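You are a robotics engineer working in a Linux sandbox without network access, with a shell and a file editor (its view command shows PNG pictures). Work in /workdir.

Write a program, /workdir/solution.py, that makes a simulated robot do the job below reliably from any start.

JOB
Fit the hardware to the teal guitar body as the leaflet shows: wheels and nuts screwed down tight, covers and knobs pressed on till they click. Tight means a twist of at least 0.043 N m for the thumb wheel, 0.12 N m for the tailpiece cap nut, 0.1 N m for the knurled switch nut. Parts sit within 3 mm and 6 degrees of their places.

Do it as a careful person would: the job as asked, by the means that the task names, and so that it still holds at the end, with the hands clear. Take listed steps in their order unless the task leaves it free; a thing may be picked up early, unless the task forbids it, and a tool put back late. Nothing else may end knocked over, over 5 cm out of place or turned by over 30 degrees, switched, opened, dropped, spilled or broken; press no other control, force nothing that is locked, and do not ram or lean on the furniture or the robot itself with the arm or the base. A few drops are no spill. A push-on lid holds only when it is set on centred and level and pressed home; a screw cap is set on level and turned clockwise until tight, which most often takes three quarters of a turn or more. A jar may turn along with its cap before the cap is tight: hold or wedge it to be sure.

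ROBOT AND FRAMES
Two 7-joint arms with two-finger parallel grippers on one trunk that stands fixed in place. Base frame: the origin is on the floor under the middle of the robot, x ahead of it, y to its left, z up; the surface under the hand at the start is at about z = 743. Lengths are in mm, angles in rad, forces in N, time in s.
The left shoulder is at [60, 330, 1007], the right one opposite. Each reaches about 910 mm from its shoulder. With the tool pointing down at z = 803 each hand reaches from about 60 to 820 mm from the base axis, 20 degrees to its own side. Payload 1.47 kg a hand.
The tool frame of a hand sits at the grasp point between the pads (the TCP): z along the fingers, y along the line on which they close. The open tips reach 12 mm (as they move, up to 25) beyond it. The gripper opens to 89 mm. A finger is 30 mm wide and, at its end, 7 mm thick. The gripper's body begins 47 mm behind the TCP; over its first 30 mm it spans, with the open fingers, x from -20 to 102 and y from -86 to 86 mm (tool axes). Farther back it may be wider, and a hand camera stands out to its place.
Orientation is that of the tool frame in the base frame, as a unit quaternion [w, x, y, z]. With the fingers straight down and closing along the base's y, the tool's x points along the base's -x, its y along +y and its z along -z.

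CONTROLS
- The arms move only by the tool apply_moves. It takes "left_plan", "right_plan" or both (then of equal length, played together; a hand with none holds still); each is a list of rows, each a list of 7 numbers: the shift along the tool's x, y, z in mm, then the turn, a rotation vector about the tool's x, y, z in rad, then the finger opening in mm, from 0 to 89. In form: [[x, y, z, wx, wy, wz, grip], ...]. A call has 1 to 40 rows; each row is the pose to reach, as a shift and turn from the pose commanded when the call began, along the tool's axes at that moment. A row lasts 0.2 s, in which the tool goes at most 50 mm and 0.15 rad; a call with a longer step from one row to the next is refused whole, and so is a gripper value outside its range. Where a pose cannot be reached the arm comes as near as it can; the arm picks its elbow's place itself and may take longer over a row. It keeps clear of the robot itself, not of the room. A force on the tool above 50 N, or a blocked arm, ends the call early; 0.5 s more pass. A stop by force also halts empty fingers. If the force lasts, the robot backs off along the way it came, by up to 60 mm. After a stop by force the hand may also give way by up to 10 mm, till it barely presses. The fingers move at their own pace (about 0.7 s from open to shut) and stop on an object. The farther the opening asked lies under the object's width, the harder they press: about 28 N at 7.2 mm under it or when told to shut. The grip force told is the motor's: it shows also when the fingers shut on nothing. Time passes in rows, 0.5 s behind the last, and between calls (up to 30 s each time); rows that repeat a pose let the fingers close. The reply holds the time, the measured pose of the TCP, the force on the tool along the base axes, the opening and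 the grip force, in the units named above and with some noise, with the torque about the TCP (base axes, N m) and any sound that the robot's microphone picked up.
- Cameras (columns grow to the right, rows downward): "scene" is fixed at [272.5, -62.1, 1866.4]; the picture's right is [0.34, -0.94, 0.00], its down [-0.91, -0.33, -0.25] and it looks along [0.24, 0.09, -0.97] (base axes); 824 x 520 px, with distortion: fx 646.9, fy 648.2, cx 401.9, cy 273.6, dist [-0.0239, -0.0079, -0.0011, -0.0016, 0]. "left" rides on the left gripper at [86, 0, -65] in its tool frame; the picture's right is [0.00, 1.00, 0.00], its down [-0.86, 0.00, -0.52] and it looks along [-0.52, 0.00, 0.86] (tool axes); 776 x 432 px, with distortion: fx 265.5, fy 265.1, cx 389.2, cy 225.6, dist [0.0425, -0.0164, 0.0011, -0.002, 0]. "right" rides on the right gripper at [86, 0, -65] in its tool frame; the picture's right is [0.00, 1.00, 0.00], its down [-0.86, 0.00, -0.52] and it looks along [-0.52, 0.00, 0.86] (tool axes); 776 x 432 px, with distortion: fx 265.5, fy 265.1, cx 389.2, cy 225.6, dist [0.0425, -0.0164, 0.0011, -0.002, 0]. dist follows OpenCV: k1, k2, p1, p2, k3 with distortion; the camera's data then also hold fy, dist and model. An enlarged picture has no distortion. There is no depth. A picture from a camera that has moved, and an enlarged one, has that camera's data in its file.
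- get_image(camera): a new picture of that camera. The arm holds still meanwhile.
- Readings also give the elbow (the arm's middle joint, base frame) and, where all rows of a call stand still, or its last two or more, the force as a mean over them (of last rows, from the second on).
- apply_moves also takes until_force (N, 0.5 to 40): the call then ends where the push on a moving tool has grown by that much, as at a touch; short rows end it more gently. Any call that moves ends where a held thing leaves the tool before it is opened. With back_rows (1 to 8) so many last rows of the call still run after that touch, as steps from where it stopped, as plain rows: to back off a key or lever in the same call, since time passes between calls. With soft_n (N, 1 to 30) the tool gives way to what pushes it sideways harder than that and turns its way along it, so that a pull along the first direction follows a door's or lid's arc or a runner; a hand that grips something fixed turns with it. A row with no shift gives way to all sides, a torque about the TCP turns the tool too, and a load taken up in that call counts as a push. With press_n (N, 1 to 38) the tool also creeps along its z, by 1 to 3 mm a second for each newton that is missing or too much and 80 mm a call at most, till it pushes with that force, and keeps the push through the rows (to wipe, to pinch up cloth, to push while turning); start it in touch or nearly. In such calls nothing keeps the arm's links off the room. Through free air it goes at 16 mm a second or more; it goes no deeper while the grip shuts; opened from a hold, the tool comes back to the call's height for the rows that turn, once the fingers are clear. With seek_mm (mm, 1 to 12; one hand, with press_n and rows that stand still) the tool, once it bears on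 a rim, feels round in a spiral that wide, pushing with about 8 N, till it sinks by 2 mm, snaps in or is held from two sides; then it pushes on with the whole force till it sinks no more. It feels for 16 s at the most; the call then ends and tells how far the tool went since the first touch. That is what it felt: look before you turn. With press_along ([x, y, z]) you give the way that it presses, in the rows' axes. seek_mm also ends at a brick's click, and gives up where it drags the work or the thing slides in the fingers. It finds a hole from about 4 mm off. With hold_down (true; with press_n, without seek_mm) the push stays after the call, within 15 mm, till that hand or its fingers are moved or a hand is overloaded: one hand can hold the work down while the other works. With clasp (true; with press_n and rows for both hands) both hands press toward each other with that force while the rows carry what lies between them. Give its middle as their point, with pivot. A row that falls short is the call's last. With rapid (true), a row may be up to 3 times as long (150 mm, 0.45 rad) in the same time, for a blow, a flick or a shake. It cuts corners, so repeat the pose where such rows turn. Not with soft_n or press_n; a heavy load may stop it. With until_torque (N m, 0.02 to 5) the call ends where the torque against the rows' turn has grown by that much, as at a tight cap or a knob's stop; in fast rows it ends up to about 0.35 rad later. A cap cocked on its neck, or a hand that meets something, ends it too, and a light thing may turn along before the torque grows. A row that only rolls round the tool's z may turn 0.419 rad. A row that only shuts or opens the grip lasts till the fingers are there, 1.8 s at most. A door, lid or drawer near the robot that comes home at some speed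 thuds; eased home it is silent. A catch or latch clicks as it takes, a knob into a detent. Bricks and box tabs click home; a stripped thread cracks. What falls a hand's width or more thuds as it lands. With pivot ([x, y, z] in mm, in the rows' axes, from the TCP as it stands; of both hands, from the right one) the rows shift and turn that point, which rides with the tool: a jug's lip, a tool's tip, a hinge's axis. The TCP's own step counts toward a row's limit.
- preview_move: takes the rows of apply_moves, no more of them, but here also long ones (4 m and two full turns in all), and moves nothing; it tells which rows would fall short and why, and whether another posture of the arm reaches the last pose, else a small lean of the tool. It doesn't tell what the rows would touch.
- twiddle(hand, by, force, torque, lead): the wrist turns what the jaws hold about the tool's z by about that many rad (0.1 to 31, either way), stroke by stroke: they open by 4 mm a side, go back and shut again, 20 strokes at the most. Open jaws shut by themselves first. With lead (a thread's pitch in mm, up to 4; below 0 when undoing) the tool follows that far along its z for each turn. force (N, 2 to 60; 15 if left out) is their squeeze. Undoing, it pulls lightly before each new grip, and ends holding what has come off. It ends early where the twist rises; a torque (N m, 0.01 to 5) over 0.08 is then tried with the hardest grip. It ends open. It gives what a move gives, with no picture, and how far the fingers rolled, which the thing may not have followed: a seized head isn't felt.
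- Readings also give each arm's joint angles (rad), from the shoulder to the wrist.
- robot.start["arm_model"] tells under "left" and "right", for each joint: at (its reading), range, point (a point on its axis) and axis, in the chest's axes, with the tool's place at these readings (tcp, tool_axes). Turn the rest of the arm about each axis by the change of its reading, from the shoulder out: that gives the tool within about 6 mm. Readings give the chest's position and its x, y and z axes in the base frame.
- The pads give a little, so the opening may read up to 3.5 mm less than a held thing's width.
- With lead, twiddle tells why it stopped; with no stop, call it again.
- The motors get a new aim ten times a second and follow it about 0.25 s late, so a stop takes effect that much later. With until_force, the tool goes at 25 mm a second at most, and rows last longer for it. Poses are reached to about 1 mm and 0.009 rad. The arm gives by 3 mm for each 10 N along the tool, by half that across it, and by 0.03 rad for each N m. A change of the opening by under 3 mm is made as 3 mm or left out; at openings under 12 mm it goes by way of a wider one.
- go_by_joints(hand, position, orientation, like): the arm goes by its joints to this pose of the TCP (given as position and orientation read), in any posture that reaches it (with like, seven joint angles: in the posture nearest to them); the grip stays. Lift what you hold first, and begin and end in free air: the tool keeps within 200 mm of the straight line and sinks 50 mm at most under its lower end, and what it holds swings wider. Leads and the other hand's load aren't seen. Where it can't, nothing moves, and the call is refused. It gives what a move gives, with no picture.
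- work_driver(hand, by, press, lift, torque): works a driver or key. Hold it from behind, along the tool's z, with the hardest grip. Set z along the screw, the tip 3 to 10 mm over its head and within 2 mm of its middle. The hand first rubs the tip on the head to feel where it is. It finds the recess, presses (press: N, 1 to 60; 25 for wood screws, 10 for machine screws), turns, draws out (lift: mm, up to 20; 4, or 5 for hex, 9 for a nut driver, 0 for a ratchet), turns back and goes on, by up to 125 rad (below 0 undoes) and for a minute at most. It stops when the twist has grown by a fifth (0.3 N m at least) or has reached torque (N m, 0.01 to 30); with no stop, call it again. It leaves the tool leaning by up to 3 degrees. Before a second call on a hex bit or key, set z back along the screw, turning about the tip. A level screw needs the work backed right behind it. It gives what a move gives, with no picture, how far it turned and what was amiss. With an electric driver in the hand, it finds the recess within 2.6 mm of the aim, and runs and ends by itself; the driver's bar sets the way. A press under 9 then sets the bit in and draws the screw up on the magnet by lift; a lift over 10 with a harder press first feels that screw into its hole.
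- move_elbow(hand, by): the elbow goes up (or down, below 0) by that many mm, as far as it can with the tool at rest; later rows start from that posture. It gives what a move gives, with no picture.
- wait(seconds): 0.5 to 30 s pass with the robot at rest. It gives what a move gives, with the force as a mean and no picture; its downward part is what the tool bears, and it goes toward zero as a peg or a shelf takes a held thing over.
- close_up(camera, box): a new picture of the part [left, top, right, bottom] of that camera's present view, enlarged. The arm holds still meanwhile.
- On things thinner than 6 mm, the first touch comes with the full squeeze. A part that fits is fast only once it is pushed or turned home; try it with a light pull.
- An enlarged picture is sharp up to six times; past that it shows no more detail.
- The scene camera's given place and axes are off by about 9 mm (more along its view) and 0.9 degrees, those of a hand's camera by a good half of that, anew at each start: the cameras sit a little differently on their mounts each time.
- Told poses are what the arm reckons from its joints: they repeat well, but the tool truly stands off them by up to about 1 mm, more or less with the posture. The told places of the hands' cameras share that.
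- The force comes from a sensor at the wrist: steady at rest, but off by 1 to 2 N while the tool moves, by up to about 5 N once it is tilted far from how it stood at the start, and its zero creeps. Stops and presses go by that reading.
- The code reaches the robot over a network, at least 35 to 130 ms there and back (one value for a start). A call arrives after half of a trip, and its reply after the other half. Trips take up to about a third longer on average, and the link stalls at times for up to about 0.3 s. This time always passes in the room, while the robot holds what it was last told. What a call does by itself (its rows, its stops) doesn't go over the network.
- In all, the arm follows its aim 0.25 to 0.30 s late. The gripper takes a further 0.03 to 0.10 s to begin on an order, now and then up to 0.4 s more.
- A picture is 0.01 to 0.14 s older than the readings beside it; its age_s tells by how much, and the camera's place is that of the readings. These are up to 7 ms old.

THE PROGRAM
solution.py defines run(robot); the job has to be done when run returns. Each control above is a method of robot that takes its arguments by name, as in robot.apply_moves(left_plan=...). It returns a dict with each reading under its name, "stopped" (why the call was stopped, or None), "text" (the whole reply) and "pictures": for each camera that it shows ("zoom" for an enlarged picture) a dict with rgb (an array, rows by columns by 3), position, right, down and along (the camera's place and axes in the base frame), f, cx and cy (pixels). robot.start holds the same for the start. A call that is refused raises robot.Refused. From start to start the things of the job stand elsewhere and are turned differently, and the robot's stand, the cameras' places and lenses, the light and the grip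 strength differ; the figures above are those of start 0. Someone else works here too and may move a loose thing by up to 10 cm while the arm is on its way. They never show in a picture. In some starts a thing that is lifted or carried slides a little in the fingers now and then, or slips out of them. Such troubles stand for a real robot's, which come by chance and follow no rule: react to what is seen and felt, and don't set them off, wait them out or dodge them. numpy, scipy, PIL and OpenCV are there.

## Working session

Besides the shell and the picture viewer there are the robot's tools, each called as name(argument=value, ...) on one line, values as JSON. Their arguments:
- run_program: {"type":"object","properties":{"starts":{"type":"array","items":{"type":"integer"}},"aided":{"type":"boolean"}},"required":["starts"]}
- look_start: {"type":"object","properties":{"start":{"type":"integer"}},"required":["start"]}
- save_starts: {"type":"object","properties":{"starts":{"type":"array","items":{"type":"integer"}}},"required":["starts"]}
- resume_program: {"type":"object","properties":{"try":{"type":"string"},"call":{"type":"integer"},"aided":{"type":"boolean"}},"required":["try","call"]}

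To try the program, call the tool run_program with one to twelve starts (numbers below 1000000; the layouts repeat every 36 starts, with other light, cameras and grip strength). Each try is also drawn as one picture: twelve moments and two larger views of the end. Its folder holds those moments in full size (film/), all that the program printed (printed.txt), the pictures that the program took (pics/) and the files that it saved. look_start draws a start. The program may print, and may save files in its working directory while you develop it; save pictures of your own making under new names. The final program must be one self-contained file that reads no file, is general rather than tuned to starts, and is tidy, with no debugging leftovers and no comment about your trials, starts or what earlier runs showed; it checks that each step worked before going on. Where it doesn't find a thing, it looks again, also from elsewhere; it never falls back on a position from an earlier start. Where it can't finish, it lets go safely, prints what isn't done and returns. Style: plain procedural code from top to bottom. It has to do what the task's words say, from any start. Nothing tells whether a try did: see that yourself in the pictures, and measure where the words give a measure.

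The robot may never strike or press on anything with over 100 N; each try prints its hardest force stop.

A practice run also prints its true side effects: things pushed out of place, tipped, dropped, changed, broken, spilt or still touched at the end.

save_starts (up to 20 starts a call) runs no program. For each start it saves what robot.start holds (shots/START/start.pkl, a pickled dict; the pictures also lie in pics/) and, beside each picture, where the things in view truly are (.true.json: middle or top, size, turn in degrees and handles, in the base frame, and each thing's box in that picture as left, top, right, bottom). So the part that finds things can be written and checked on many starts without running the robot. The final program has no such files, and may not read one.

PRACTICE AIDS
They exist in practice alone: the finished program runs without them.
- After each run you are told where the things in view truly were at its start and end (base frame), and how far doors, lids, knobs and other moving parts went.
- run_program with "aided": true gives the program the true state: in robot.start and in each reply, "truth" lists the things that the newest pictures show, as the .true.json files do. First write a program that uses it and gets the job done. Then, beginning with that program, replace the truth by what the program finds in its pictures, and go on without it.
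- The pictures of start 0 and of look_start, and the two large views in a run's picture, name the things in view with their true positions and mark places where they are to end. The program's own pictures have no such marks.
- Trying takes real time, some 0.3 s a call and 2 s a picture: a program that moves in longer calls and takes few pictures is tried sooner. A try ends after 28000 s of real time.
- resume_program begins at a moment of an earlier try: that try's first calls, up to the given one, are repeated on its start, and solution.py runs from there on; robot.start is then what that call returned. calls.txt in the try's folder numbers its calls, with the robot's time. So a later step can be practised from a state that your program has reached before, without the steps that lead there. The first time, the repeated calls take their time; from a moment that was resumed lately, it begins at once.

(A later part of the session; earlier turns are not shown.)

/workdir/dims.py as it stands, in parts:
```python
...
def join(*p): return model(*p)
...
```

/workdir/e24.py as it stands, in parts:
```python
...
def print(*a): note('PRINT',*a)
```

```bash
cd /workdir; cat tr; ./tr 036_start41 490 562 | cut -c1-260
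```

```text
#!/bin/bash
# tr RUN from to : compact trace
awk -v a=$2 -v b=$3 '{ if ($1 ~ /^[0-9]+$/) n=$1; if (n>=a && n<=b) print }' /workdir/runs/$1/trace.txt | sed -E 's/ apply_m / /; s/ M \[[^]]*\]//; s/ hd .* gap -?[0-9]+//; s/<[a-z_<]*//; s/stopped in row ([0-9]+) \([a-z]+ hand\):/r\1/; s/, /,/g' | grep -v -E '^[0-9]+ (close_up|get_image)' | cut -c1-${4:-200}
490 1089.6 l settle_on [617.4,-165.7,837.4] F [-0.5,0.9,0.2] w 30.4 
491 1093.2 l lower [618.0,-165.7,813.3] F [1.9,0.3,-0.1] w 30.4 r13 TOUCH
492 1094.0 l ease_down [618.0,-165.7,813.3] F [0.8,1.1,0.4] w 30.4 
493 1094.8 l lower [618.0,-165.7,813.3] F [0.5,1.3,0.2] w 30.4 
   > ease_down False [82.88,-94.33,6.97] [-0.002,-0.003,2.879]
494 1097.4 l seat [617.8,-165.8,840.1] F [-0.4,0.9,0.1] w 30.4 
495 1098.4 l settle_on [617.4,-165.0,839.9] F [-0.2,1.2,-0.3] w 30.4 
   > aim share 0.74 hand [-3.5,0.14,21.44] [-0.041,-0.28,-0.004] body [538.31,-71.09,784.92] [0.003,-0.002,-0.0] part-on-body [81.98,-93.67,33.53] [-0.002,0.002,2.879]
497 1099.5 l settle_on [617.0,-165.2,838.0] F [-0.1,0.9,0.2] w 30.4 
498 1100.7 l settle_on [617.9,-165.3,837.8] F [-0.3,0.9,0.1] w 30.4 
499 1101.9 l settle_on [617.9,-165.5,838.1] F [-0.1,0.7,0.1] w 30.4 
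500 1103.1 l settle_on [617.6,-165.8,838.2] F [-0.1,0.6,0.0] w 30.4 
501 1106.3 l lower [618.1,-165.6,813.6] F [1.4,-0.5,0.8] w 30.4 
   > ease_down False [82.65,-94.41,7.23] [-0.005,0.005,2.878]
502 1108.7 l seat [616.8,-165.7,839.6] F [-0.3,0.4,-0.2] w 30.4 
503 1109.7 l settle_on [617.2,-165.5,840.6] F [-0.6,1.3,-0.1] w 30.4 
   > aim share 0.76 hand [-3.58,0.12,21.44] [-0.044,-0.281,-0.004] body [538.16,-71.07,784.92] [0.003,-0.002,-0.0] part-on-body [81.91,-94.16,34.21] [-0.004,0.006,2.879]
505 1110.8 l settle_on [617.8,-165.9,838.6] F [-0.6,0.7,-0.5] w 30.4 
506 1112.0 l settle_on [617.6,-165.5,838.2] F [0.1,0.7,-0.2] w 30.4 
507 1115.2 l lower [618.3,-165.7,813.4] F [1.0,-0.9,1.2] w 30.4 
   > ease_down False [82.86,-94.39,7.0] [0.002,0.003,2.879]
508 1117.8 l seat [617.6,-164.6,839.6] F [0.0,0.5,-0.3] w 30.4 
509 1119.1 l settle_on [617.2,-165.2,840.3] F [-0.2,0.7,0.2] w 30.4 
   > aim share 0.78 hand [-3.6,0.11,21.47] [-0.048,-0.279,-0.005] body [538.35,-71.25,784.92] [0.003,-0.002,-0.0] part-on-body [81.72,-93.52,33.88] [-0.005,0.003,2.879]
511 1120.2 l settle_on [617.2,-165.2,837.7] F [-0.1,0.9,0.0] w 30.4 
512 1121.4 l settle_on [616.8,-166.0,837.2] F [-0.5,0.6,-0.3] w 30.4 
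513 1122.6 l settle_on [617.1,-166.0,837.6] F [-0.3,0.2,-0.5] w 30.4 
514 1126.2 l lower [618.0,-165.7,816.0] F [0.4,0.6,0.3] w 30.4 r13 TOUCH
515 1127.6 l lower [617.9,-165.7,816.0] F [0.7,0.9,0.4] w 30.4 r2 TOUCH
516 1128.6 l lower [617.8,-165.7,815.9] F [1.5,1.4,3.1] w 30.4 
   > ease_down False [82.27,-94.02,9.48] [-0.006,-0.003,2.88]
517 1131.0 l seat [616.9,-166.0,837.6] F [-0.7,0.9,0.2] w 30.4 
518 1132.0 l settle_on [617.9,-165.5,840.0] F [-0.8,0.6,-0.5] w 30.4 
   > aim share 0.65 hand [-3.31,0.13,21.46] [-0.05,-0.303,-0.004] body [538.44,-71.29,784.92] [0.003,-0.002,-0.0] part-on-body [82.52,-93.78,33.67] [0.035,-0.003,2.88]
520 1133.1 l settle_on [616.2,-165.3,837.6] F [-0.6,0.3,-0.1] w 30.4 
521 1134.3 l settle_on [617.0,-165.8,838.0] F [-0.1,0.3,-0.1] w 30.4 
522 1135.5 l settle_on [616.9,-165.7,837.5] F [-0.4,0.5,-0.1] w 30.4 
523 1136.7 l settle_on [617.5,-164.8,838.0] F [-0.6,0.6,-0.1] w 30.4 
524 1139.9 l lower [617.7,-165.6,813.8] F [1.6,-2.0,1.0] w 30.4 
   > ease_down False [82.71,-94.16,7.53] [0.002,0.005,2.878]
525 1142.3 l seat [616.6,-164.7,839.9] F [-0.5,0.2,-0.5] w 30.4 
526 1143.3 l settle_on [617.4,-165.2,840.5] F [-0.3,0.7,-0.2] w 30.4 
   > aim share 0.62 hand [-3.31,0.1,21.43] [-0.052,-0.311,-0.004] body [538.2,-71.31,784.93] [0.003,-0.002,-0.0] part-on-body [82.72,-93.58,34.26] [0.014,0.003,2.879]
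528 1144.4 l settle_on [616.4,-166.1,837.9] F [-0.2,0.7,0.0] w 30.4 
529 1147.6 l lower [617.1,-165.9,813.9] F [1.5,0.4,0.9] w 30.4 
   > ease_down False [82.62,-94.32,7.7] [-0.004,-0.003,2.881]
530 1150.1 l seat [616.3,-166.2,839.8] F [-0.4,1.0,-0.4] w 30.4 
531 1151.2 l settle_on [616.4,-166.0,840.4] F [-0.5,0.7,-0.3] w 30.4 
   > aim share 0.63 hand [-3.3,0.1,21.46] [-0.053,-0.309,-0.005] body [538.29,-71.31,784.93] [0.003,-0.002,-0.0] part-on-body [81.86,-94.37,34.17] [-0.003,0.003,2.879]
533 1152.4 l settle_on [616.8,-165.4,837.1] F [-0.3,0.6,0.3] w 30.4 
534 1153.7 l settle_on [617.6,-165.4,838.1] F [-0.5,0.9,-0.1] w 30.4 
535 1157.2 l lower [617.6,-165.7,813.9] F [-0.2,0.2,0.3] w 30.4 r13 TOUCH
536 1158.0 l lower [617.6,-165.7,813.9] F [-0.4,0.2,0.4] w 30.4 
   > ease_down False [83.0,-94.16,7.67] [-0.003,0.003,2.879]
537 1160.4 l seat [617.8,-165.4,839.8] F [-0.7,0.5,-0.1] w 30.4 
538 1161.4 l settle_on [616.3,-165.8,840.2] F [-0.5,1.0,-0.5] w 30.4 
   > aim share 0.62 hand [-3.31,0.13,21.48] [-0.055,-0.311,-0.005] body [538.08,-71.26,784.93] [0.003,-0.002,-0.0] part-on-body [81.97,-94.25,33.94] [0.001,0.004,2.879]
540 1162.5 l settle_on [615.8,-165.1,838.1] F [-0.4,0.5,-0.2] w 30.4 
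541 1163.7 l settle_on [615.7,-165.1,837.4] F [-0.4,0.7,0.0] w 30.4 
542 1164.9 l settle_on [615.2,-166.0,837.7] F [-0.2,0.6,0.0] w 30.4 
543 1166.1 l settle_on [615.4,-165.7,837.7] F [-0.4,0.8,-0.2] w 30.4 
544 1169.3 l lower [615.9,-165.5,816.6] F [0.3,0.3,0.2] w 30.4 r13 TOUCH
545 1170.3 l lower [616.6,-165.8,816.0] F [0.6,0.4,3.1] w 30.4 
   > ease_down False [82.41,-94.18,9.77] [-0.011,-0.007,2.88]
546 1172.7 l seat [615.3,-165.3,838.0] F [-0.1,0.5,-0.4] w 30.4 
PRINT the switch ring does not go on
547 1173.7 l pause [615.4,-165.3,837.8] F [-0.2,0.7,-0.5] w 30.4 
548 1174.9 l rise [615.1,-166.5,853.5] F [-0.5,1.1,-0.2] w 30.4 
PRINT the left hand has no free way
549 1176.0 l pause [614.9,-165.8,852.8] F [-0.5,0.7,-0.4] w 30.4 
550 1180.0 l travel [578.6,101.6,823.2] F [-0.5,0.6,0.2] w 30.4 
551 1182.0 l lower [578.7,101.3,813.0] F [-0.3,0.9,0.4] w 30.4 r6 TOUCH
552 1183.1 l lower [578.7,101.1,813.0] F [-0.8,0.9,0.5] w 30.4 r3 TOUCH
553 1184.1 l pause [578.7,101.1,812.9] F [-0.5,0.8,0.0] w 40.3 
554 1185.7 l rise [579.3,100.8,847.7] F [-0.5,0.6,-0.1] w 40.3 
555 1189.2 l travel [430.5,329.7,1270.0] F [-0.5,0.4,0.0] w 40.3 
556 1192.7 r travel [619.6,-165.6,849.1] F [-0.2,-0.2,-0.2] w 62.9 
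   > see_body True 0.80 [539.7,-69.65,785.23] [0.003,-0.002,0.001]
   > inspect switch ring share 0.16 None TRUTH []
PRINT no hand can get at the switch ring
559 1194.9 r travel [621.5,-163.9,850.9] F [-0.9,-0.6,-0.4] w 62.9 
   > see_body True 0.79 [539.66,-69.77,785.34] [0.003,-0.002,0.001]
   > inspect switch ring share 0.16 None TRUTH []
562 1198.8 r travel [430.8,-329.5,1270.7] F [-0.6,-0.4,0.4] w 62.9 
```

```bash
cd /workdir; ./tr 036_start47 462 602 | cut -c1-300 | grep -v "survey"
```

```text
   > inspect switch ring share 0.95 [82.05,-94.12,0.57] [-0.002,0.002,0.0] TRUTH [('h ring',[521.0,-214.0,786.0],-117.0,0,[785.0,787.0])]
CHECKPOINT 7 switch nut 462
463 1138.7 r travel [448.6,193.7,823.6] F [0.2,-0.4,-0.6] w 42.9 
   > approach switch nut right cost 1 pitch 0 opening 33.1 [448.0,193.45,752.99] [0.0,0.0,-0.0]
   > see_again switch nut change 0.87 clear 0.94 [448.84,193.42,753.19] [-0.0,0.0,0.0]
465 1140.4 r settle_on [448.7,193.3,788.2] F [0.0,-0.3,-0.7] w 32.7 
   > see_again switch nut change 0.29 clear 0.94 [448.97,193.44,753.44] [-0.001,0.001,0.0]
467 1141.6 r settle_on [448.7,193.7,786.0] F [0.3,-0.2,-0.5] w 32.7 
468 1143.1 r lower [448.7,193.5,778.8] F [0.1,-0.3,-0.4] w 32.7 
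469 1144.1 r pause [448.6,193.5,778.7] F [0.1,-0.3,-0.4] w 18.2 
470 1145.2 r pause [448.7,193.5,778.7] F [0.2,-0.3,-0.3] w 18.2 
471 1146.7 r rise [448.7,193.4,799.6] F [0.3,-0.3,-0.6] w 18.2 
472 1148.2 r travel [462.3,116.2,820.1] F [0.3,-0.2,-0.4] w 10.6 r4 the held thing left the tool; the commanded pose is now the measured one
PRINT the right hand was stopped on its way: r4 the held thing left the tool; the commanded pose is now the measured one
473 1149.3 r pause [462.7,116.0,820.1] F [0.2,-0.3,-0.5] w 10.6 
PRINT the switch nut has slipped out of the fingers
474 1150.2 r rise [462.8,116.0,820.1] F [0.1,-0.4,-0.5] w 10.6 
475 1151.3 r travel [461.7,116.4,850.7] F [0.4,-0.2,-0.6] w 10.6 
476 1154.0 r travel [521.3,-214.1,852.4] F [0.2,-0.4,-0.5] w 49.8 
   > see_body True 0.83 [439.86,-119.39,785.15] [0.002,-0.001,-0.002]
   > inspect switch nut share 0.34 None TRUTH []
479 1157.7 r travel [429.8,-331.2,1269.3] F [0.1,-0.3,-0.5] w 49.8 
480 1162.1 l travel [462.7,116.5,959.4] F [-0.3,-1.2,0.6] w 88.9 
507 1183.2 l travel [463.1,180.3,830.0] F [-0.4,-1.3,0.8] w 88.9 
509 1187.8 l travel [463.5,180.4,830.2] F [-0.4,-1.3,0.7] w 88.9 
511 1192.3 l travel [462.9,180.9,829.9] F [-0.5,-1.4,0.7] w 88.9 
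513 1200.3 l travel [428.9,330.5,1270.4] F [-0.4,-1.3,0.7] w 88.9 
514 1205.5 r travel [463.1,182.1,819.7] F [0.4,-0.5,-0.5] w 40.7 
   > approach switch nut right cost 12 pitch 0 opening 31.1 [462.24,181.97,747.93] [-0.001,-0.003,-0.0]
   > see_again switch nut change 0.80 clear 1.06 [462.88,181.82,748.1] [-0.01,-0.011,0.0]
516 1207.5 r settle_on [462.8,181.9,783.4] F [0.2,-0.2,-0.5] w 30.8 
   > see_again switch nut change 0.70 clear 1.06 [462.46,182.24,748.28] [-0.004,-0.005,-0.0]
518 1208.7 r settle_on [462.8,181.6,781.4] F [0.1,-0.5,-0.4] w 30.8 
519 1210.0 r settle_on [461.9,182.4,781.9] F [0.3,-0.6,-0.5] w 30.8 
520 1211.4 r lower [462.4,182.7,774.3] F [0.3,-0.4,-0.5] w 30.8 
521 1212.7 r pause [462.3,182.5,774.1] F [0.3,-0.4,-0.5] w 18.6 
522 1213.8 r pause [462.3,182.6,774.1] F [0.2,-0.5,-0.6] w 18.6 
523 1215.2 r rise [461.9,182.7,793.8] F [0.1,-0.5,-0.6] w 18.6 
524 1220.6 r travel [521.1,-213.8,853.3] F [0.2,-0.4,-0.5] w 18.2 
   > see_body True 0.82 [440.01,-119.66,785.52] [0.003,-0.001,-0.002]
   > aim share 0.94 hand [-0.55,0.06,25.8] [-0.0,0.003,-0.0] body [439.75,-119.83,785.54] [0.003,-0.001,-0.002] part-on-body [81.0,-93.81,42.1] [-0.001,0.003,-2.879]
527 1222.2 r settle_on [521.9,-214.8,845.3] F [0.2,-0.2,-0.7] w 18.2 
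   > aim share 1.00 hand [-0.52,0.08,25.77] [-0.0,0.003,-0.0] body [439.96,-119.75,785.53] [0.003,-0.001,-0.002] part-on-body [81.61,-94.92,34.13] [-0.001,0.002,-2.879]
529 1223.5 r settle_on [522.8,-213.3,842.8] F [0.3,-0.4,-0.7] w 18.2 
530 1224.8 r settle_on [522.4,-213.5,843.1] F [0.3,-0.4,-0.7] w 18.2 
531 1228.6 r lower [522.5,-213.7,812.6] F [0.1,-0.4,-0.7] w 18.2 
   > ease_down True [82.16,-93.91,1.43] [-0.001,0.002,-2.879]
532 1230.5 r catch_thread [521.9,-214.3,812.4] F [-0.5,-0.4,2.6] w 18.2 
533 1231.3 r rise [521.8,-214.4,814.9] F [0.6,0.0,-0.9] w 18.2 
   > catch_thread False
534 1234.2 r seat [522.2,-214.2,846.0] F [0.2,-0.5,-0.8] w 18.2 
535 1236.1 r settle_on [522.1,-214.0,845.6] F [0.2,-0.3,-0.9] w 18.2 
   > aim share 1.00 hand [-0.62,0.07,25.73] [-0.001,-0.007,0.0] body [439.75,-119.53,785.54] [0.003,-0.001,-0.002] part-on-body [81.98,-94.45,34.46] [-0.012,-0.007,-2.887]
537 1237.3 r settle_on [522.1,-214.2,842.5] F [0.1,-0.5,-0.7] w 18.2 
538 1238.6 r settle_on [521.5,-213.5,842.2] F [0.3,-0.5,-0.7] w 18.2 
539 1239.8 r settle_on [522.3,-213.2,842.3] F [0.2,-0.3,-0.5] w 18.2 
540 1241.1 r settle_on [522.1,-213.5,843.0] F [0.2,-0.3,-0.6] w 18.2 
541 1244.9 r lower [522.0,-213.6,813.0] F [0.2,-0.5,-0.6] w 18.2 
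   > ease_down True [82.01,-93.86,1.85] [-0.0,0.008,-2.877]
542 1246.8 r catch_thread [522.1,-214.0,812.5] F [0.3,-0.4,-0.4] w 18.2 
543 1247.6 r rise [521.8,-214.1,814.7] F [0.2,-0.5,-0.6] w 18.2 
   > catch_thread False
544 1250.5 r seat [521.7,-214.1,845.4] F [0.1,-0.3,-0.7] w 18.2 
545 1252.3 r settle_on [521.9,-214.2,845.2] F [0.0,-0.5,-0.7] w 17.9 
   > aim share 1.00 hand [1.77,0.11,25.31] [-0.002,0.018,-0.0] body [439.6,-119.7,785.56] [0.003,-0.001,-0.002] part-on-body [84.59,-93.77,34.49] [0.044,0.003,-2.881]
547 1253.7 r settle_on [520.5,-214.6,841.7] F [0.3,-0.3,-0.7] w 17.9 
548 1257.2 r lower [521.8,-213.6,819.3] F [4.3,0.7,-2.9] w 17.9 r14 TOUCH
549 1258.0 r ease_down [521.8,-213.6,819.5] F [3.7,0.5,-2.3] w 17.9 
550 1259.5 r lower [521.7,-213.6,813.9] F [0.5,-0.5,1.1] w 17.9 
   > ease_down True [83.71,-93.44,3.14] [0.006,-0.002,-2.883]
551 1261.4 r catch_thread [521.9,-213.6,813.9] F [2.6,-0.8,1.8] w 17.9 
552 1262.2 r rise [521.7,-214.0,814.6] F [3.6,-1.2,-2.4] w 17.9 
   > catch_thread True
553 1263.3 r pause [521.5,-213.3,816.8] F [0.5,-0.6,-0.7] w 27.7 
554 1265.0 r rise [521.9,-213.3,851.7] F [0.1,-0.6,-0.7] w 27.7 
555 1267.3 r travel [521.1,-213.7,853.6] F [0.3,-0.4,-0.6] w 49.8 
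   > see_body True 0.85 [439.57,-119.51,785.2] [0.002,-0.002,-0.002]
   > inspect switch nut share 0.95 [81.98,-93.92,2.24] [-0.004,0.001,0.0] TRUTH [('ch nut',[521.0,-214.0,790.0],-87.0,180,[787.0,793.0])]
558 1269.3 r settle_on [521.3,-213.2,822.1] F [0.2,-0.3,-0.7] w 26.2 
559 1270.9 r lower [521.5,-213.3,814.4] F [0.2,-0.6,-0.8] w 26.2 
560 1290.2 twiddle r screw [520.9,-214.5,814.5] F [0.1,-0.2,-0.8] w 28.9 fingers rolled: 6.283 | strokes: 3
561 1295.8 r settle_on [521.2,-213.6,814.4] F [0.0,-0.4,-0.6] w 25.8 
562 1315.3 twiddle r screw [520.9,-213.4,814.7] F [0.2,-0.4,-0.6] w 28.9 fingers rolled: 6.283 | strokes: 3
563 1320.9 r settle_on [521.0,-214.0,813.5] F [0.1,-0.5,-0.7] w 25.5 
564 1340.6 twiddle r screw [521.5,-214.2,814.0] F [0.0,-0.5,-0.7] w 28.5 fingers rolled: 6.283 | strokes: 3
565 1346.3 r settle_on [521.5,-213.8,813.5] F [0.0,-0.5,-0.8] w 28.5 
566 1365.4 twiddle r screw [521.1,-214.1,813.5] F [0.1,-0.4,-0.8] w 28.5 fingers rolled: 6.283 | strokes: 3
567 1371.1 r settle_on [522.0,-214.1,813.0] F [0.1,-0.6,-0.5] w 28.5 
568 1390.6 twiddle r screw [521.2,-213.5,812.8] F [0.1,-0.3,-0.8] w 28.5 fingers rolled: 6.283 | strokes: 3
569 1396.3 r settle_on [521.4,-213.6,813.6] F [0.0,-0.4,-0.8] w 28.5 
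570 1415.1 twiddle r screw [521.9,-213.9,813.5] F [0.1,-0.6,-0.9] w 28.5 fingers rolled: 6.283 | strokes: 3
571 1420.8 r settle_on [521.4,-213.8,813.3] F [0.2,-0.3,-0.8] w 28.5 
572 1440.6 twiddle r screw [522.1,-214.0,813.7] F [0.2,-0.4,-0.9] w 28.5 fingers rolled: 6.283 | strokes: 3
573 1446.2 r settle_on [521.3,-213.9,813.7] F [0.1,-0.5,-0.8] w 28.5 
574 1465.4 twiddle r screw [521.5,-214.3,812.9] F [0.0,-0.5,-0.8] w 28.5 fingers rolled: 6.283 | strokes: 3
575 1471.0 r settle_on [521.7,-213.5,814.3] F [-0.1,-0.4,-0.8] w 28.5 
576 1472.7 r rise [521.6,-213.6,849.3] F [-0.1,-0.3,-1.0] w 28.5 
PRINT the switch nut is not tight yet
577 1473.6 r rise [521.5,-213.7,850.3] F [0.1,-0.4,-0.9] w 28.5 
578 1475.1 r travel [521.3,-213.7,852.1] F [0.0,-0.4,-0.9] w 49.0 
   > see_body True 0.82 [440.02,-119.53,784.99] [0.002,-0.001,-0.001]
   > inspect switch nut share 0.93 [82.03,-94.09,1.87] [0.014,0.007,0.0] TRUTH [('ch nut',[522.0,-214.0,790.0],-97.0,180,[787.0,793.0])]
581 1477.2 r settle_on [521.4,-214.1,821.4] F [-0.1,-0.4,-0.7] w 27.4 
582 1478.8 r lower [521.6,-213.7,813.5] F [0.2,-0.5,-1.0] w 27.4 
583 1498.3 twiddle r screw [521.4,-213.8,813.2] F [0.0,-0.5,-0.9] w 28.5 fingers rolled: 6.283 | strokes: 3
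584 1504.0 r settle_on [521.9,-214.1,813.1] F [0.1,-0.5,-0.8] w 28.5 
585 1523.3 twiddle r screw [520.8,-213.3,812.9] F [0.0,-0.3,-0.9] w 28.5 fingers rolled: 6.283 | strokes: 3
586 1529.0 r settle_on [521.6,-213.8,813.0] F [0.0,-0.3,-0.9] w 28.5 
587 1548.8 twiddle r screw [521.9,-214.0,812.9] F [0.1,-0.4,-0.9] w 28.5 fingers rolled: 6.283 | strokes: 3
588 1554.4 r settle_on [521.7,-213.7,813.1] F [0.2,-0.3,-0.9] w 28.5 
589 1573.6 twiddle r screw [522.2,-214.3,812.7] F [0.1,-0.2,-0.9] w 28.5 fingers rolled: 6.283 | strokes: 3
590 1579.3 r settle_on [522.3,-213.7,813.4] F [0.0,-0.3,-0.7] w 28.5 
591 1599.1 twiddle r screw [521.8,-213.2,813.2] F [0.2,-0.2,-0.7] w 28.5 fingers rolled: 6.283 | strokes: 3
592 1604.7 r settle_on [522.5,-213.7,813.1] F [-0.1,-0.2,-1.0] w 28.5 
593 1624.5 twiddle r screw [521.8,-213.6,812.6] F [-0.1,-0.4,-1.0] w 28.5 fingers rolled: 6.283 | strokes: 3
594 1630.2 r settle_on [522.2,-213.2,813.3] F [0.0,-0.4,-0.9] w 28.5 
595 1650.1 twiddle r screw [520.6,-213.3,813.7] F [0.0,-0.4,-1.0] w 28.5 fingers rolled: 6.283 | strokes: 3
596 1655.7 r settle_on [522.1,-213.8,813.6] F [0.0,-0.3,-1.0] w 28.5 
597 1675.2 twiddle r screw [521.2,-212.5,812.9] F [0.2,-0.5,-0.9] w 28.5 fingers rolled: 6.283 | strokes: 3
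598 1680.9 r settle_on [522.5,-214.1,813.1] F [0.1,-0.6,-1.0] w 28.5 
599 1682.5 r rise [521.8,-214.3,848.5] F [0.0,-0.5,-1.0] w 28.5 
PRINT the switch nut is not tight yet
600 1683.4 r rise [522.0,-214.3,849.5] F [0.1,-0.5,-1.0] w 28.5 
601 1684.9 r travel [522.2,-214.2,852.6] F [0.1,-0.5,-1.1] w 49.0 
   > see_body True 0.78 [440.04,-119.47,785.46] [0.003,-0.001,-0.0]
```

```bash
cd /workdir; ./tr 036_start41 474 490 | cut -c1-260; ./tr 036_start41 562 615 | cut -c1-260
```

```text
   > inspect cap nut share 0.97 [41.02,104.95,7.93] [-0.0,0.006,-0.0] TRUTH [('ap nut',[581.0,35.0,800.0],-80.0,0,[793.0,808.0])]
CHECKPOINT 6 switch ring 474
475 1069.6 r travel [431.0,-330.1,1270.0] F [-0.5,-0.5,0.2] w 46.8 
476 1073.1 l travel [558.4,284.4,822.5] F [-0.7,0.9,-0.1] w 56.7 
   > approach switch ring left cost 45 pitch 0.3 opening 47.1 [559.41,286.21,755.3] [0.001,0.0,-0.0]
   > see_again switch ring change 2.10 clear 0.99 [560.29,284.34,755.1] [-0.0,0.001,-0.0]
478 1074.9 l settle_on [560.0,283.7,786.6] F [-0.5,0.7,0.0] w 46.8 
   > see_again switch ring change 0.14 clear 0.99 [560.36,284.22,755.12] [-0.0,0.001,0.0]
480 1076.0 l settle_on [560.0,283.8,784.5] F [-0.4,0.7,0.1] w 46.8 
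481 1077.2 l lower [560.1,283.6,778.2] F [-0.1,0.1,-0.1] w 46.8 
482 1078.8 l pause [560.0,283.9,779.0] F [-0.8,0.4,2.5] w 30.4 
483 1079.8 l pause [560.1,283.9,779.0] F [-0.7,0.3,2.6] w 30.4 
484 1081.2 l rise [559.3,283.8,797.6] F [-0.4,0.6,-0.2] w 30.4 
485 1086.9 l travel [621.2,-164.5,850.8] F [-0.4,0.7,0.1] w 30.4 
   > see_body True 0.76 [538.32,-70.74,784.92] [0.003,-0.002,-0.0]
   > aim share 0.75 hand [-3.52,0.11,21.38] [-0.036,-0.28,-0.003] body [537.87,-71.25,784.93] [0.003,-0.002,-0.0] part-on-body [86.26,-93.91,44.49] [-0.016,0.059,2.88]
488 1088.5 l settle_on [617.0,-164.9,840.4] F [-0.1,0.3,-0.5] w 30.4 
   > aim share 0.76 hand [-3.53,0.08,21.4] [-0.038,-0.283,-0.003] body [537.95,-71.16,784.93] [0.003,-0.002,-0.0] part-on-body [81.89,-93.61,34.06] [0.001,0.009,2.879]
490 1089.6 l settle_on [617.4,-165.7,837.4] F [-0.5,0.9,0.2] w 30.4 
562 1198.8 r travel [430.8,-329.5,1270.7] F [-0.6,-0.4,0.4] w 62.9 
563 1201.9 l travel [582.6,101.0,960.2] F [-0.5,0.2,-0.2] w 88.4 
569 1210.7 l travel [580.7,101.2,861.1] F [-0.3,1.1,0.0] w 88.4 
571 1215.1 l travel [580.0,101.2,860.5] F [-0.7,0.5,-0.2] w 88.4 
573 1219.5 l travel [580.5,100.7,861.1] F [-0.6,0.6,-0.4] w 88.4 
575 1225.4 l travel [430.0,329.7,1269.7] F [-0.7,0.6,-0.4] w 88.4 
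576 1229.3 r travel [580.6,102.2,853.9] F [-0.6,-0.4,-0.2] w 56.7 
   > approach switch ring right cost 15 pitch 0 opening 47.1 [580.99,101.22,785.02] [-0.008,0.0,-0.0]
   > see_again switch ring change 2.25 clear 1.10 [581.82,103.01,785.81] [-0.0,0.0,0.0]
578 1230.9 r settle_on [581.7,102.4,819.1] F [-0.6,-0.8,-0.2] w 46.8 
   > see_again switch ring change 0.26 clear 1.10 [581.98,102.9,785.63] [-0.001,0.001,0.0]
580 1232.0 r settle_on [581.8,102.7,817.5] F [-0.3,-0.2,0.0] w 46.8 
581 1233.4 r lower [582.0,102.4,810.5] F [-0.5,-0.1,0.3] w 46.8 
582 1234.6 r pause [582.3,102.7,812.0] F [-0.6,-0.1,2.5] w 24.7 
583 1235.6 r pause [582.3,102.7,812.0] F [-0.5,-0.2,2.7] w 24.7 
584 1236.6 r pause [582.0,102.4,810.3] F [-1.2,-0.2,0.2] w 46.8 
PRINT the fingers shut to 24.7 mm,which is not the switch ring
585 1237.9 r rise [582.1,102.6,820.3] F [-0.3,-0.2,-0.2] w 46.8 
586 1239.0 r travel [582.1,103.0,848.5] F [-0.9,-0.3,-0.1] w 46.8 
587 1241.6 r travel [622.2,-163.7,851.1] F [-1.0,-0.6,0.2] w 62.9 
   > see_body True 0.80 [539.65,-69.58,785.27] [0.003,-0.002,0.0]
   > inspect switch ring share 0.21 None TRUTH []
590 1244.6 r travel [581.2,102.7,854.2] F [-0.4,-0.2,0.1] w 56.7 
   > approach switch ring right cost 14 pitch 0 opening 47.1 [581.98,102.9,785.63] [-0.001,0.001,0.0]
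   > see_again switch ring change 1.85 clear 1.10 [581.0,104.44,785.85] [-0.0,0.001,0.0]
592 1246.1 r settle_on [581.6,104.4,818.5] F [-0.6,-0.2,0.1] w 46.3 
   > see_again switch ring change 0.19 clear 1.10 [581.17,104.5,785.9] [-0.001,0.001,0.0]
594 1247.3 r settle_on [581.5,104.4,816.3] F [-1.0,-0.4,0.3] w 46.3 
595 1248.5 r lower [581.8,104.5,810.6] F [-0.5,-0.4,0.1] w 46.3 
596 1249.7 r pause [581.9,104.8,812.1] F [-0.1,0.0,2.6] w 24.4 
597 1250.7 r pause [581.9,104.7,812.1] F [0.0,0.0,2.8] w 24.4 
598 1251.8 r pause [581.9,104.8,810.9] F [-0.6,-0.3,0.3] w 46.3 
PRINT the fingers shut to 24.4 mm,which is not the switch ring
599 1252.9 r rise [582.2,104.7,820.3] F [-0.9,-0.3,-0.2] w 46.3 
600 1253.9 r travel [581.4,104.9,849.0] F [-1.0,-0.6,0.1] w 46.3 
601 1256.5 r travel [622.4,-163.4,851.0] F [-0.6,-0.2,-0.3] w 62.4 
   > see_body True 0.81 [539.78,-69.66,785.12] [0.003,-0.002,0.001]
   > inspect switch ring share 0.20 None TRUTH []
604 1259.9 r travel [581.1,104.0,853.2] F [-0.6,-0.4,0.1] w 56.4 
   > approach switch ring right cost 12 pitch 0 opening 47.1 [581.17,104.5,785.9] [-0.001,0.001,0.0]
   > see_again switch ring change 2.49 clear 1.10 [579.56,106.37,785.73] [-0.0,0.0,0.0]
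606 1261.4 r settle_on [579.5,107.1,818.3] F [-0.7,-0.4,0.3] w 46.3 
   > see_again switch ring change 0.14 clear 1.10 [579.5,106.36,785.62] [-0.0,0.001,0.0]
608 1262.6 r settle_on [580.2,106.2,816.5] F [-0.7,-0.2,-0.1] w 46.3 
609 1264.0 r lower [580.0,106.4,809.9] F [-0.5,-0.4,0.3] w 46.3 
610 1265.2 r pause [580.4,106.4,812.1] F [-0.8,-0.5,3.3] w 24.4 
611 1266.2 r pause [580.4,106.5,812.1] F [-1.0,-0.3,3.4] w 24.4 
612 1267.2 r pause [580.3,106.1,809.7] F [-0.7,-0.3,-0.3] w 46.3 
PRINT the fingers shut to 24.4 mm,which is not the switch ring
613 1268.4 r rise [579.9,106.3,821.0] F [-0.8,0.0,0.0] w 46.3 
614 1269.5 r travel [579.5,106.3,848.6] F [-0.6,-0.5,-0.1] w 46.3 
615 1272.1 r travel [622.8,-163.4,851.0] F [-0.8,-0.3,0.2] w 62.4 
```

```bash
cd /workdir; for r in runs/0{27,31,36}_start*; do grep -h "PRINT.*slipped" $r/trace.txt | sed "s|^|$(basename $r) |"; done | awk '{print}' | sed 's/ has slipped out of the fingers//; s/PRINT the //' | tr '\n' ';'; echo; ./rs 036_start39 220 | head -70
```

```text
027_start5 thumb wheel;027_start8 cap nut;027_start8 cap nut;027_start9 gold knob;031_start15 pickup;031_start15 cover;031_start17 cap nut;031_start17 pickup;031_start19 cap nut;031_start5 switch nut;031_start8 gold knob;036_start39 tailpiece;036_start39 cap nut;036_start39 pickup;036_start39 gold knob;036_start40 pickup;036_start40 black knob;036_start41 tailpiece;036_start43 pickup;036_start47 cap nut;036_start47 switch nut;
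   > approach thumb wheel right cost 1 pitch 0 opening 32.6 [447.8, 195.6, 739.71] [-0.0, 0.0, 0.0]
   > see_again thumb wheel change 0.67 clear 0.91 [447.2, 195.4, 739.86] [-0.0, 0.0, -0.0]
   > see_again thumb wheel change 0.21 clear 0.92 [447.4, 195.4, 739.93] [-0.0, 0.0, -0.0]
   > approach thumb wheel right cost 0 pitch 0 opening 32.6 [401.2, 190.9, 739.73] [-0.0, -0.0, -0.0]
   > see_again thumb wheel change 0.81 clear 0.91 [400.7, 190.3, 739.89] [-0.0, 0.0, 0.0]
PRINT the thumb wheel is not where it was
   > approach thumb wheel right cost 3 pitch 0 opening 32.6 [431.5, 246.0, 739.97] [-0.0, -0.0, -0.0]
   > see_again thumb wheel change 0.31 clear 1.10 [431.3, 245.8, 739.86] [-0.0, 0.0, -0.0]
   > see_again thumb wheel change 0.11 clear 1.10 [431.3, 245.9, 739.9] [-0.0, 0.0, -0.0]
   > approach saddle bridge left cost 8 pitch 0 opening 26.8 [633.3, 208.9, 739.62] [-0.0, -0.0, 1.734]
   > see_again saddle bridge change 1.54 clear 0.96 [634.4, 209.6, 740.19] [0.0, -0.0, 1.731]
   > see_again saddle bridge change 0.39 clear 0.96 [634.2, 209.5, 740.48] [0.0, -0.0, 1.731]
   > approach tailpiece left cost 7 pitch 0 opening 31.9 [655.0, 323.5, 739.53] [-0.0, 0.0, 1.203]
   > see_again tailpiece change 0.67 clear 0.83 [655.2, 323.3, 739.78] [0.0, 0.0, 1.196]
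   > see_again tailpiece change 0.64 clear 0.84 [655.0, 322.8, 739.78] [0.0, -0.0, 1.198]
PRINT the tailpiece did not come up
PRINT the tailpiece has slipped out of the fingers
   > approach tailpiece left cost 4 pitch 0 opening 31.9 [656.2, 323.5, 740.6] [-0.0, -0.0, 1.198]
   > see_again tailpiece change 1.73 clear 0.96 [655.7, 322.8, 739.49] [0.0, -0.0, 1.195]
   > see_again tailpiece change 0.68 clear 0.96 [655.9, 323.2, 739.87] [-0.0, 0.0, 1.197]
   > approach cap nut right cost 0 pitch 0 opening 30.9 [351.2, 167.0, 739.67] [0.0, 0.0, -0.0]
   > see_again cap nut change 0.75 clear 1.00 [351.0, 166.4, 739.95] [-0.0, -0.0, -0.0]
   > see_again cap nut change 0.36 clear 1.00 [351.2, 166.6, 740.08] [-0.0, -0.0, -0.0]
   > approach cap nut right cost 2 pitch 0 opening 30.9 [397.7, 241.8, 739.68] [0.0, 0.0, -0.0]
   > see_again cap nut change 1.32 clear 1.00 [399.0, 241.6, 739.97] [-0.0, 0.0, -0.0]
   > see_again cap nut change 0.43 clear 1.00 [399.2, 241.9, 740.18] [-0.0, 0.0, -0.0]
PRINT the cap nut did not come up
PRINT the cap nut has slipped out of the fingers
   > approach cap nut on its side right cost 49 pitch -0.6 opening 30.9 [408.7, 229.3, 739.76] [-0.0, -0.0, -1.331]
   > see_again cap nut on its side change 0.43 clear 1.06 [408.5, 229.3, 739.56] [-0.0, -0.0, -1.351]
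   > see_again cap nut on its side change 0.40 clear 1.06 [408.4, 229.0, 739.67] [-0.0, -0.0, -1.339]
PRINT a finger met something beside the cap nut on its side
   > approach cap nut on its side right cost 49 pitch -0.6 opening 30.9 [408.6, 229.4, 739.73] [-0.0, -0.0, -1.337]
   > see_again cap nut on its side change 0.39 clear 1.06 [408.5, 229.2, 739.63] [-0.0, -0.0, -1.35]
   > see_again cap nut on its side change 0.39 clear 1.06 [408.5, 229.0, 739.58] [-0.0, -0.0, -1.334]
PRINT a finger met something beside the cap nut on its side
   > approach cap nut on its side right cost 41 pitch 0.95 opening 30.9 [408.7, 229.3, 739.68] [-0.0, -0.0, -1.329]
   > see_again cap nut on its side change 0.52 clear 1.07 [408.5, 229.0, 739.61] [-0.0, -0.0, -1.345]
   > see_again cap nut on its side change 0.16 clear 1.07 [408.5, 229.1, 739.59] [-0.0, -0.0, -1.343]
   > approach cap nut right cost 1 pitch 0 opening 30.9 [540.1, 49.8, 784.98] [0.0, 0.0, -0.0]
   > see_again cap nut change 0.37 clear 1.00 [540.2, 49.9, 785.3] [-0.0, 0.0, -0.0]
   > see_again cap nut change 0.16 clear 1.00 [540.3, 50.0, 785.31] [-0.0, 0.0, -0.0]
   > approach switch ring right cost 45 pitch 0.3 opening 47.1 [576.1, 237.6, 754.82] [0.0, 0.0, 0.0]
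   > see_again switch ring change 1.27 clear 0.98 [576.8, 238.0, 755.02] [-0.0, 0.0, 0.0]
   > see_again switch ring change 0.49 clear 0.98 [576.8, 238.0, 755.08] [-0.0, 0.0, 0.0]
   > approach switch nut right cost 23 pitch 0.15 opening 33.1 [580.3, 187.9, 752.75] [0.0, 0.0, -0.0]
   > see_again switch nut change 0.67 clear 0.88 [580.9, 187.8, 752.9] [-0.0, 0.0, 0.0]
   > see_again switch nut change 0.26 clear 0.93 [581.1, 188.0, 753.0] [-0.0, 0.0, 0.0]
   > approach pickup right cost 2 pitch 0 opening 43 [541.3, -389.3, 739.7] [0.0, 0.0, 3.108]
   > see_again pickup change 0.44 clear 1.00 [541.3, -389.0, 739.54] [0.0, 0.0, 3.108]
   > see_again pickup change 0.37 clear 1.00 [541.2, -388.8, 739.69] [0.0, 0.0, 3.11]
PRINT the right hand was stopped on its way: stopped in row 5 (right hand): the held thing left the tool; the commanded pose is now the measured one
PRINT the pickup has slipped out of the fingers
   > approach pickup right cost 2 pitch 0 opening 43 [540.1, -361.0, 740.11] [0.0, 0.0, 3.105]
   > see_again pickup change 0.78 clear 1.16 [539.8, -361.2, 739.61] [0.0, -0.0, 3.105]
   > see_again pickup change 1.29 clear 1.16 [539.2, -360.8, 739.52] [0.0, 0.0, 3.105]
   > approach pickup right cost 2 pitch 0 opening 43 [422.5, -388.6, 739.76] [-0.0, -0.0, 0.158]
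   > see_again pickup change 0.50 clear 1.00 [422.7, -388.4, 739.6] [-0.0, 0.0, 0.158]
   > see_again pickup change 0.32 clear 1.00 [422.7, -388.3, 739.84] [-0.0, 0.0, 0.157]
   > approach cover right cost 26 pitch 0.15 opening 49.2 [766.5, -401.6, 739.93] [-0.0, 0.0, 0.438]
   > see_again cover change 0.60 clear 1.00 [766.3, -401.1, 739.92] [-0.0, 0.0, 0.436]
   > see_again cover change 0.21 clear 1.00 [766.2, -401.2, 740.02] [-0.0, 0.0, 0.436]
   > approach cover left cost 29 pitch 0.15 opening 49.2 [689.3, 208.8, 739.7] [0.0, 0.0, 1.36]
   > see_again cover change 1.31 clear 1.00 [690.4, 209.1, 740.22] [-0.0, 0.0, 1.359]
   > see_again cover change 0.15 clear 1.00 [690.3, 209.1, 740.19] [-0.0, 0.0, 1.358]
   > approach black knob left cost 1 pitch 0 opening 39 [366.4, 320.9, 739.69] [0.0, 0.0, -0.0]
   > see_again black knob change 1.46 clear 0.96 [367.8, 321.1, 740.0] [-0.0, 0.0, 0.0]
   > see_again black knob change 0.41 clear 0.96 [368.1, 321.1, 740.2] [0.0, 0.0, 0.0]
   > approach gold knob left cost 1 pitch 0 opening 39 [539.2, 328.6, 739.65] [0.0, -0.0, -0.0]
   > see_again gold knob change 1.07 clear 1.00 [540.2, 328.9, 739.89] [0.0, -0.0, 0.0]
```

```bash
cd /workdir; cat > t52.py <<'E'
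import glob,re,collections
D=collections.defaultdict(list)
for f in sorted(glob.glob('runs/03[16]_start*/trace.txt')):
    kind=None; prev=''
    for l in open(f):
        if l.startswith('CHECKPOINT'): kind=' '.join(l.split()[2:-1])
        m=re.match(r'\s+> ease_down (\w+) \[([^\]]*)\]',l)
        if m: D[kind].append((m[1][0],float(m[2].split(',')[2]),f[5:16],'T' if 'TOUCH' in prev else '-'))
        prev=l
for k,v in D.items():
    print(k,len(v),' '.join(f'{z:.1f}{t}' for a,z,_,t in sorted(v,key=lambda x:x[1]) if a=='T'),'| FALSE',[(z,s,t) for a,z,s,t in v if a=='F'])
E
python t52.py; ./tr 036_start39 470 545 | grep -v -E "travel|see_body" | cut -c1-200 | head -60
```

```text
thumb wheel 51 1.1T 1.5T 1.9T 1.9T 1.9T 2.0T 2.2T 2.2T 2.2T 2.2T 2.4T 2.4T 2.5T 2.5T 2.5T 2.5T 2.5T 2.5T 2.5T 2.6T 2.6T 2.6T 2.6T 2.6T 2.7T 2.7T 2.7T 2.7T 2.7T 2.8T 2.8T 2.8T 2.8T 2.9T 2.9T 2.9T 3.0T 3.0T 3.2T 3.2T 3.3T 3.3T 3.3T 3.3T 3.4T 3.4T 3.5T 3.7T | FALSE [(8.29, '031_start19', 'T'), (16.7, '031_start19', 'T'), (16.97, '031_start19', 'T')]
saddle bridge 24 7.2- 7.4T 7.4T 7.5T 7.5- 7.6T 7.6T 7.7T 7.7T 7.7T 7.7T 7.7T 7.8T 7.8T 7.8- 7.8T 7.8T 7.8T 7.8T 7.8T 7.8T 7.9T 7.9T 8.0T | FALSE []
tailpiece 24 2.1T 2.4T 2.4T 2.4T 2.5T 2.5T 2.5T 2.6T 2.6T 2.6T 2.7T 2.7T 2.7T 2.7T 2.8T 2.8T 2.8T 2.8T 2.8T 2.9T 2.9T 2.9T 2.9T 3.2T | FALSE []
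cap nut 47 14.1- 14.8T 14.9T 14.9T 14.9T 15.0T 15.1T 15.1T 15.1T 15.1T 15.2T 15.2T 15.2T 15.2T 15.2T 15.2T 15.2T 15.2T 15.3T 15.3T 15.3T 15.3T 15.3T 15.3T 15.3T 15.3T 15.4T 15.4T 15.4T 15.4T 15.4T 15.4T 15.4T 15.5T 15.5T 15.5T 15.5T 15.5T 15.6T 15.6T 15.7T 15.7T 15.7T 15.8T 15.9T 16.1T 16.2T | FALSE []
switch ring 30 2.3- 3.0- 3.0- 3.2- 3.3- 3.7- 3.8- 3.9- 3.9- 4.3- 4.4- 4.4- 4.4- 4.5- 4.5- 4.5- 4.6- 4.7- 4.8- 5.1- 5.5- 5.5- | FALSE [(6.97, '036_start41', '-'), (7.23, '036_start41', '-'), (7.0, '036_start41', '-'), (9.48, '036_start41', '-'), (7.53, '036_start41', '-'), (7.7, '036_start41', '-'), (7.67, '036_start41', '-'), (9.77, '036_start41', '-')]
switch nut 24 1.4- 1.9- 3.1- 7.3T 7.4T 7.5T 7.5T 7.7T 7.7T 7.7T 7.7T 7.8T 7.9T 7.9T 7.9T 7.9T 8.0T 8.0T 8.0T 8.1T 8.1T 8.2T 8.4T 8.5T | FALSE []
pickup 49 -9.5T -9.4T -9.3T -9.3- -9.2T -9.2T -9.2T -9.2T -9.1T -9.1T -9.1T -9.1T -9.1T -9.1T -9.1T -9.1T -9.1T -9.0T -9.0T -9.0T -9.0T -8.9T -8.9T -8.9T -8.9T -8.9T -8.9T -8.9T -8.9T -8.9T -8.9T -8.9T -8.8T -8.8T -8.8T -8.8T -8.7T -8.6T -8.6T -8.6T -8.6T -7.8T | FALSE [(-1.61, '031_start0/', 'T'), (-2.18, '031_start14', 'T'), (-1.88, '031_start15', 'T'), (-0.99, '031_start8/', 'T'), (-2.78, '036_start40', 'T'), (-1.52, '036_start40', 'T'), (-2.32, '036_start40', 'T')]
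cover 40 1.5T 1.6T 1.6T 1.6T 1.6T 1.7T 1.7T 1.7T 1.7T 1.8T 1.8T 1.8T 1.8T 1.8T 1.8T 1.9T 1.9T 1.9T 1.9T 2.0T 2.0T 2.0T 2.0T 2.0T 2.0T 2.1T 2.1T 2.1T 2.2T 2.2T 2.2T 2.3T 2.3T 2.4T 2.4T 2.5T 2.5T 2.6T 2.7T 2.8T | FALSE []
black knob 59 2.4T 2.4T 2.6T 2.6T 2.7T 2.7T 2.7T 2.8T 2.8T 2.9T 2.9T 2.9T 3.0T 3.0T 3.1T 3.1T 3.1T 3.2T 3.2T 3.2T 3.3T 3.3T 3.3T 3.4T 3.4T 3.4T 3.5T 3.5T 3.5T 3.6T 3.6T 3.6T 3.6T 3.7T 3.7T 3.7T 3.8T 3.9T 3.9T 5.2T | FALSE [(10.03, '031_start0/', 'T'), (10.05, '031_start0/', 'T'), (10.53, '031_start0/', 'T'), (11.02, '031_start0/', 'T'), (10.03, '031_start16', 'T'), (9.97, '031_start16', 'T'), (10.08, '031_start16', 'T'), (10.12, '031_start16', 'T'), (10.22, '031_start16', 'T'), (10.26, '031_start18', 'T'), (9.8, '036_start36', 'T'), (10.34, '036_start37', 'T'), (10.35, '036_start37', 'T'), (10.39, '036_start37', 'T'), (10.31, '036_start37', 'T'), (10.61, '036_start40', 'T'), (10.12, '036_start42', 'T'), (10.85, '036_start42', 'T'), (10.43, '036_start45', 'T')]
gold knob 63 2.2T 2.5T 2.7T 2.9T 2.9T 3.0T 3.0T 3.1T 3.1T 3.1T 3.1T 3.1T 3.2T 3.2T 3.2T 3.2T 3.2T 3.2T 3.2T 3.3T 3.3T 3.3T 3.4T 3.4T 3.4T 3.5T 3.5T 3.5T 3.5T 3.5T 3.5T 3.6T 3.6T 3.6T 3.6T 3.6T 3.7T 3.9T 4.0T 4.0T | FALSE [(10.26, '031_start16', 'T'), (10.14, '031_start16', 'T'), (10.42, '031_start16', 'T'), (10.49, '031_start17', 'T'), (10.6, '031_start17', 'T'), (10.31, '031_start17', 'T'), (10.05, '031_start6/', 'T'), (10.45, '031_start6/', 'T'), (10.38, '031_start6/', 'T'), (10.69, '031_start6/', 'T'), (10.43, '036_start36', 'T'), (10.69, '036_start37', 'T'), (10.88, '036_start38', 'T'), (10.5, '036_start38', 'T'), (10.78, '036_start38', 'T'), (10.34, '036_start39', 'T'), (10.34, '036_start40', 'T'), (9.6, '036_start44', 'T'), (9.95, '036_start44', 'T'), (9.81, '036_start44', 'T'), (10.45, '036_start45',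 'T'), (10.38, '036_start45', 'T'), (10.62, '036_start45', 'T')]
   > approach cap nut on its side right cost 49 pitch -0.6 opening 30.9 [408.71,229.34,739.76] [-0.037,-0.032,-1.331]
   > see_again cap nut on its side change 0.43 clear 1.06 [408.55,229.33,739.56] [-0.026,-0.033,-1.351]
479 900.2 r settle_on [409.7,221.7,788.8] F [-2.1,-0.3,-0.1] w 30.4 
   > see_again cap nut on its side change 0.40 clear 1.06 [408.46,229.06,739.67] [-0.026,-0.033,-1.339]
481 901.3 r settle_on [409.8,221.7,786.7] F [-2.4,-0.3,-0.2] w 30.4 
482 903.5 r lower [410.8,222.0,776.0] F [-2.3,-0.1,0.3] w 30.4 r8 TOUCH
483 904.6 r lower [410.1,222.2,775.2] F [-3.4,0.3,1.0] w 30.4 r3 TOUCH
484 905.4 r rise [410.4,221.7,776.3] F [-2.3,-0.3,-0.2] w 30.4 
PRINT a finger met something beside the cap nut on its side
485 906.2 r rise [410.3,222.0,777.7] F [-2.3,-0.5,-0.4] w 30.4 
   > approach cap nut on its side right cost 49 pitch -0.6 opening 30.9 [408.66,229.46,739.73] [-0.037,-0.033,-1.337]
   > see_again cap nut on its side change 0.39 clear 1.06 [408.5,229.27,739.63] [-0.027,-0.034,-1.35]
513 951.8 r settle_on [410.4,222.5,789.1] F [-2.1,-0.2,0.0] w 30.4 
   > see_again cap nut on its side change 0.39 clear 1.06 [408.56,229.02,739.58] [-0.026,-0.032,-1.334]
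515 952.9 r settle_on [409.4,222.6,786.9] F [-2.1,-0.2,0.0] w 30.4 
516 954.1 r settle_on [410.5,221.8,787.1] F [-2.2,-0.4,-0.1] w 30.4 
517 956.3 r lower [410.4,222.4,775.8] F [-1.9,0.0,0.0] w 30.4 r8 TOUCH
518 957.5 r lower [410.7,222.5,775.5] F [-2.5,-0.2,0.9] w 30.4 r3 TOUCH
519 958.2 r rise [409.4,222.1,776.2] F [-2.1,-0.1,0.0] w 30.4 
PRINT a finger met something beside the cap nut on its side
520 959.0 r rise [410.9,222.3,777.5] F [-2.2,0.0,-0.1] w 30.4 
523 969.2 go_by_j l swing_elbow [489.9,164.8,1019.9] F [0.1,0.2,-0.3] w 88.7 
```

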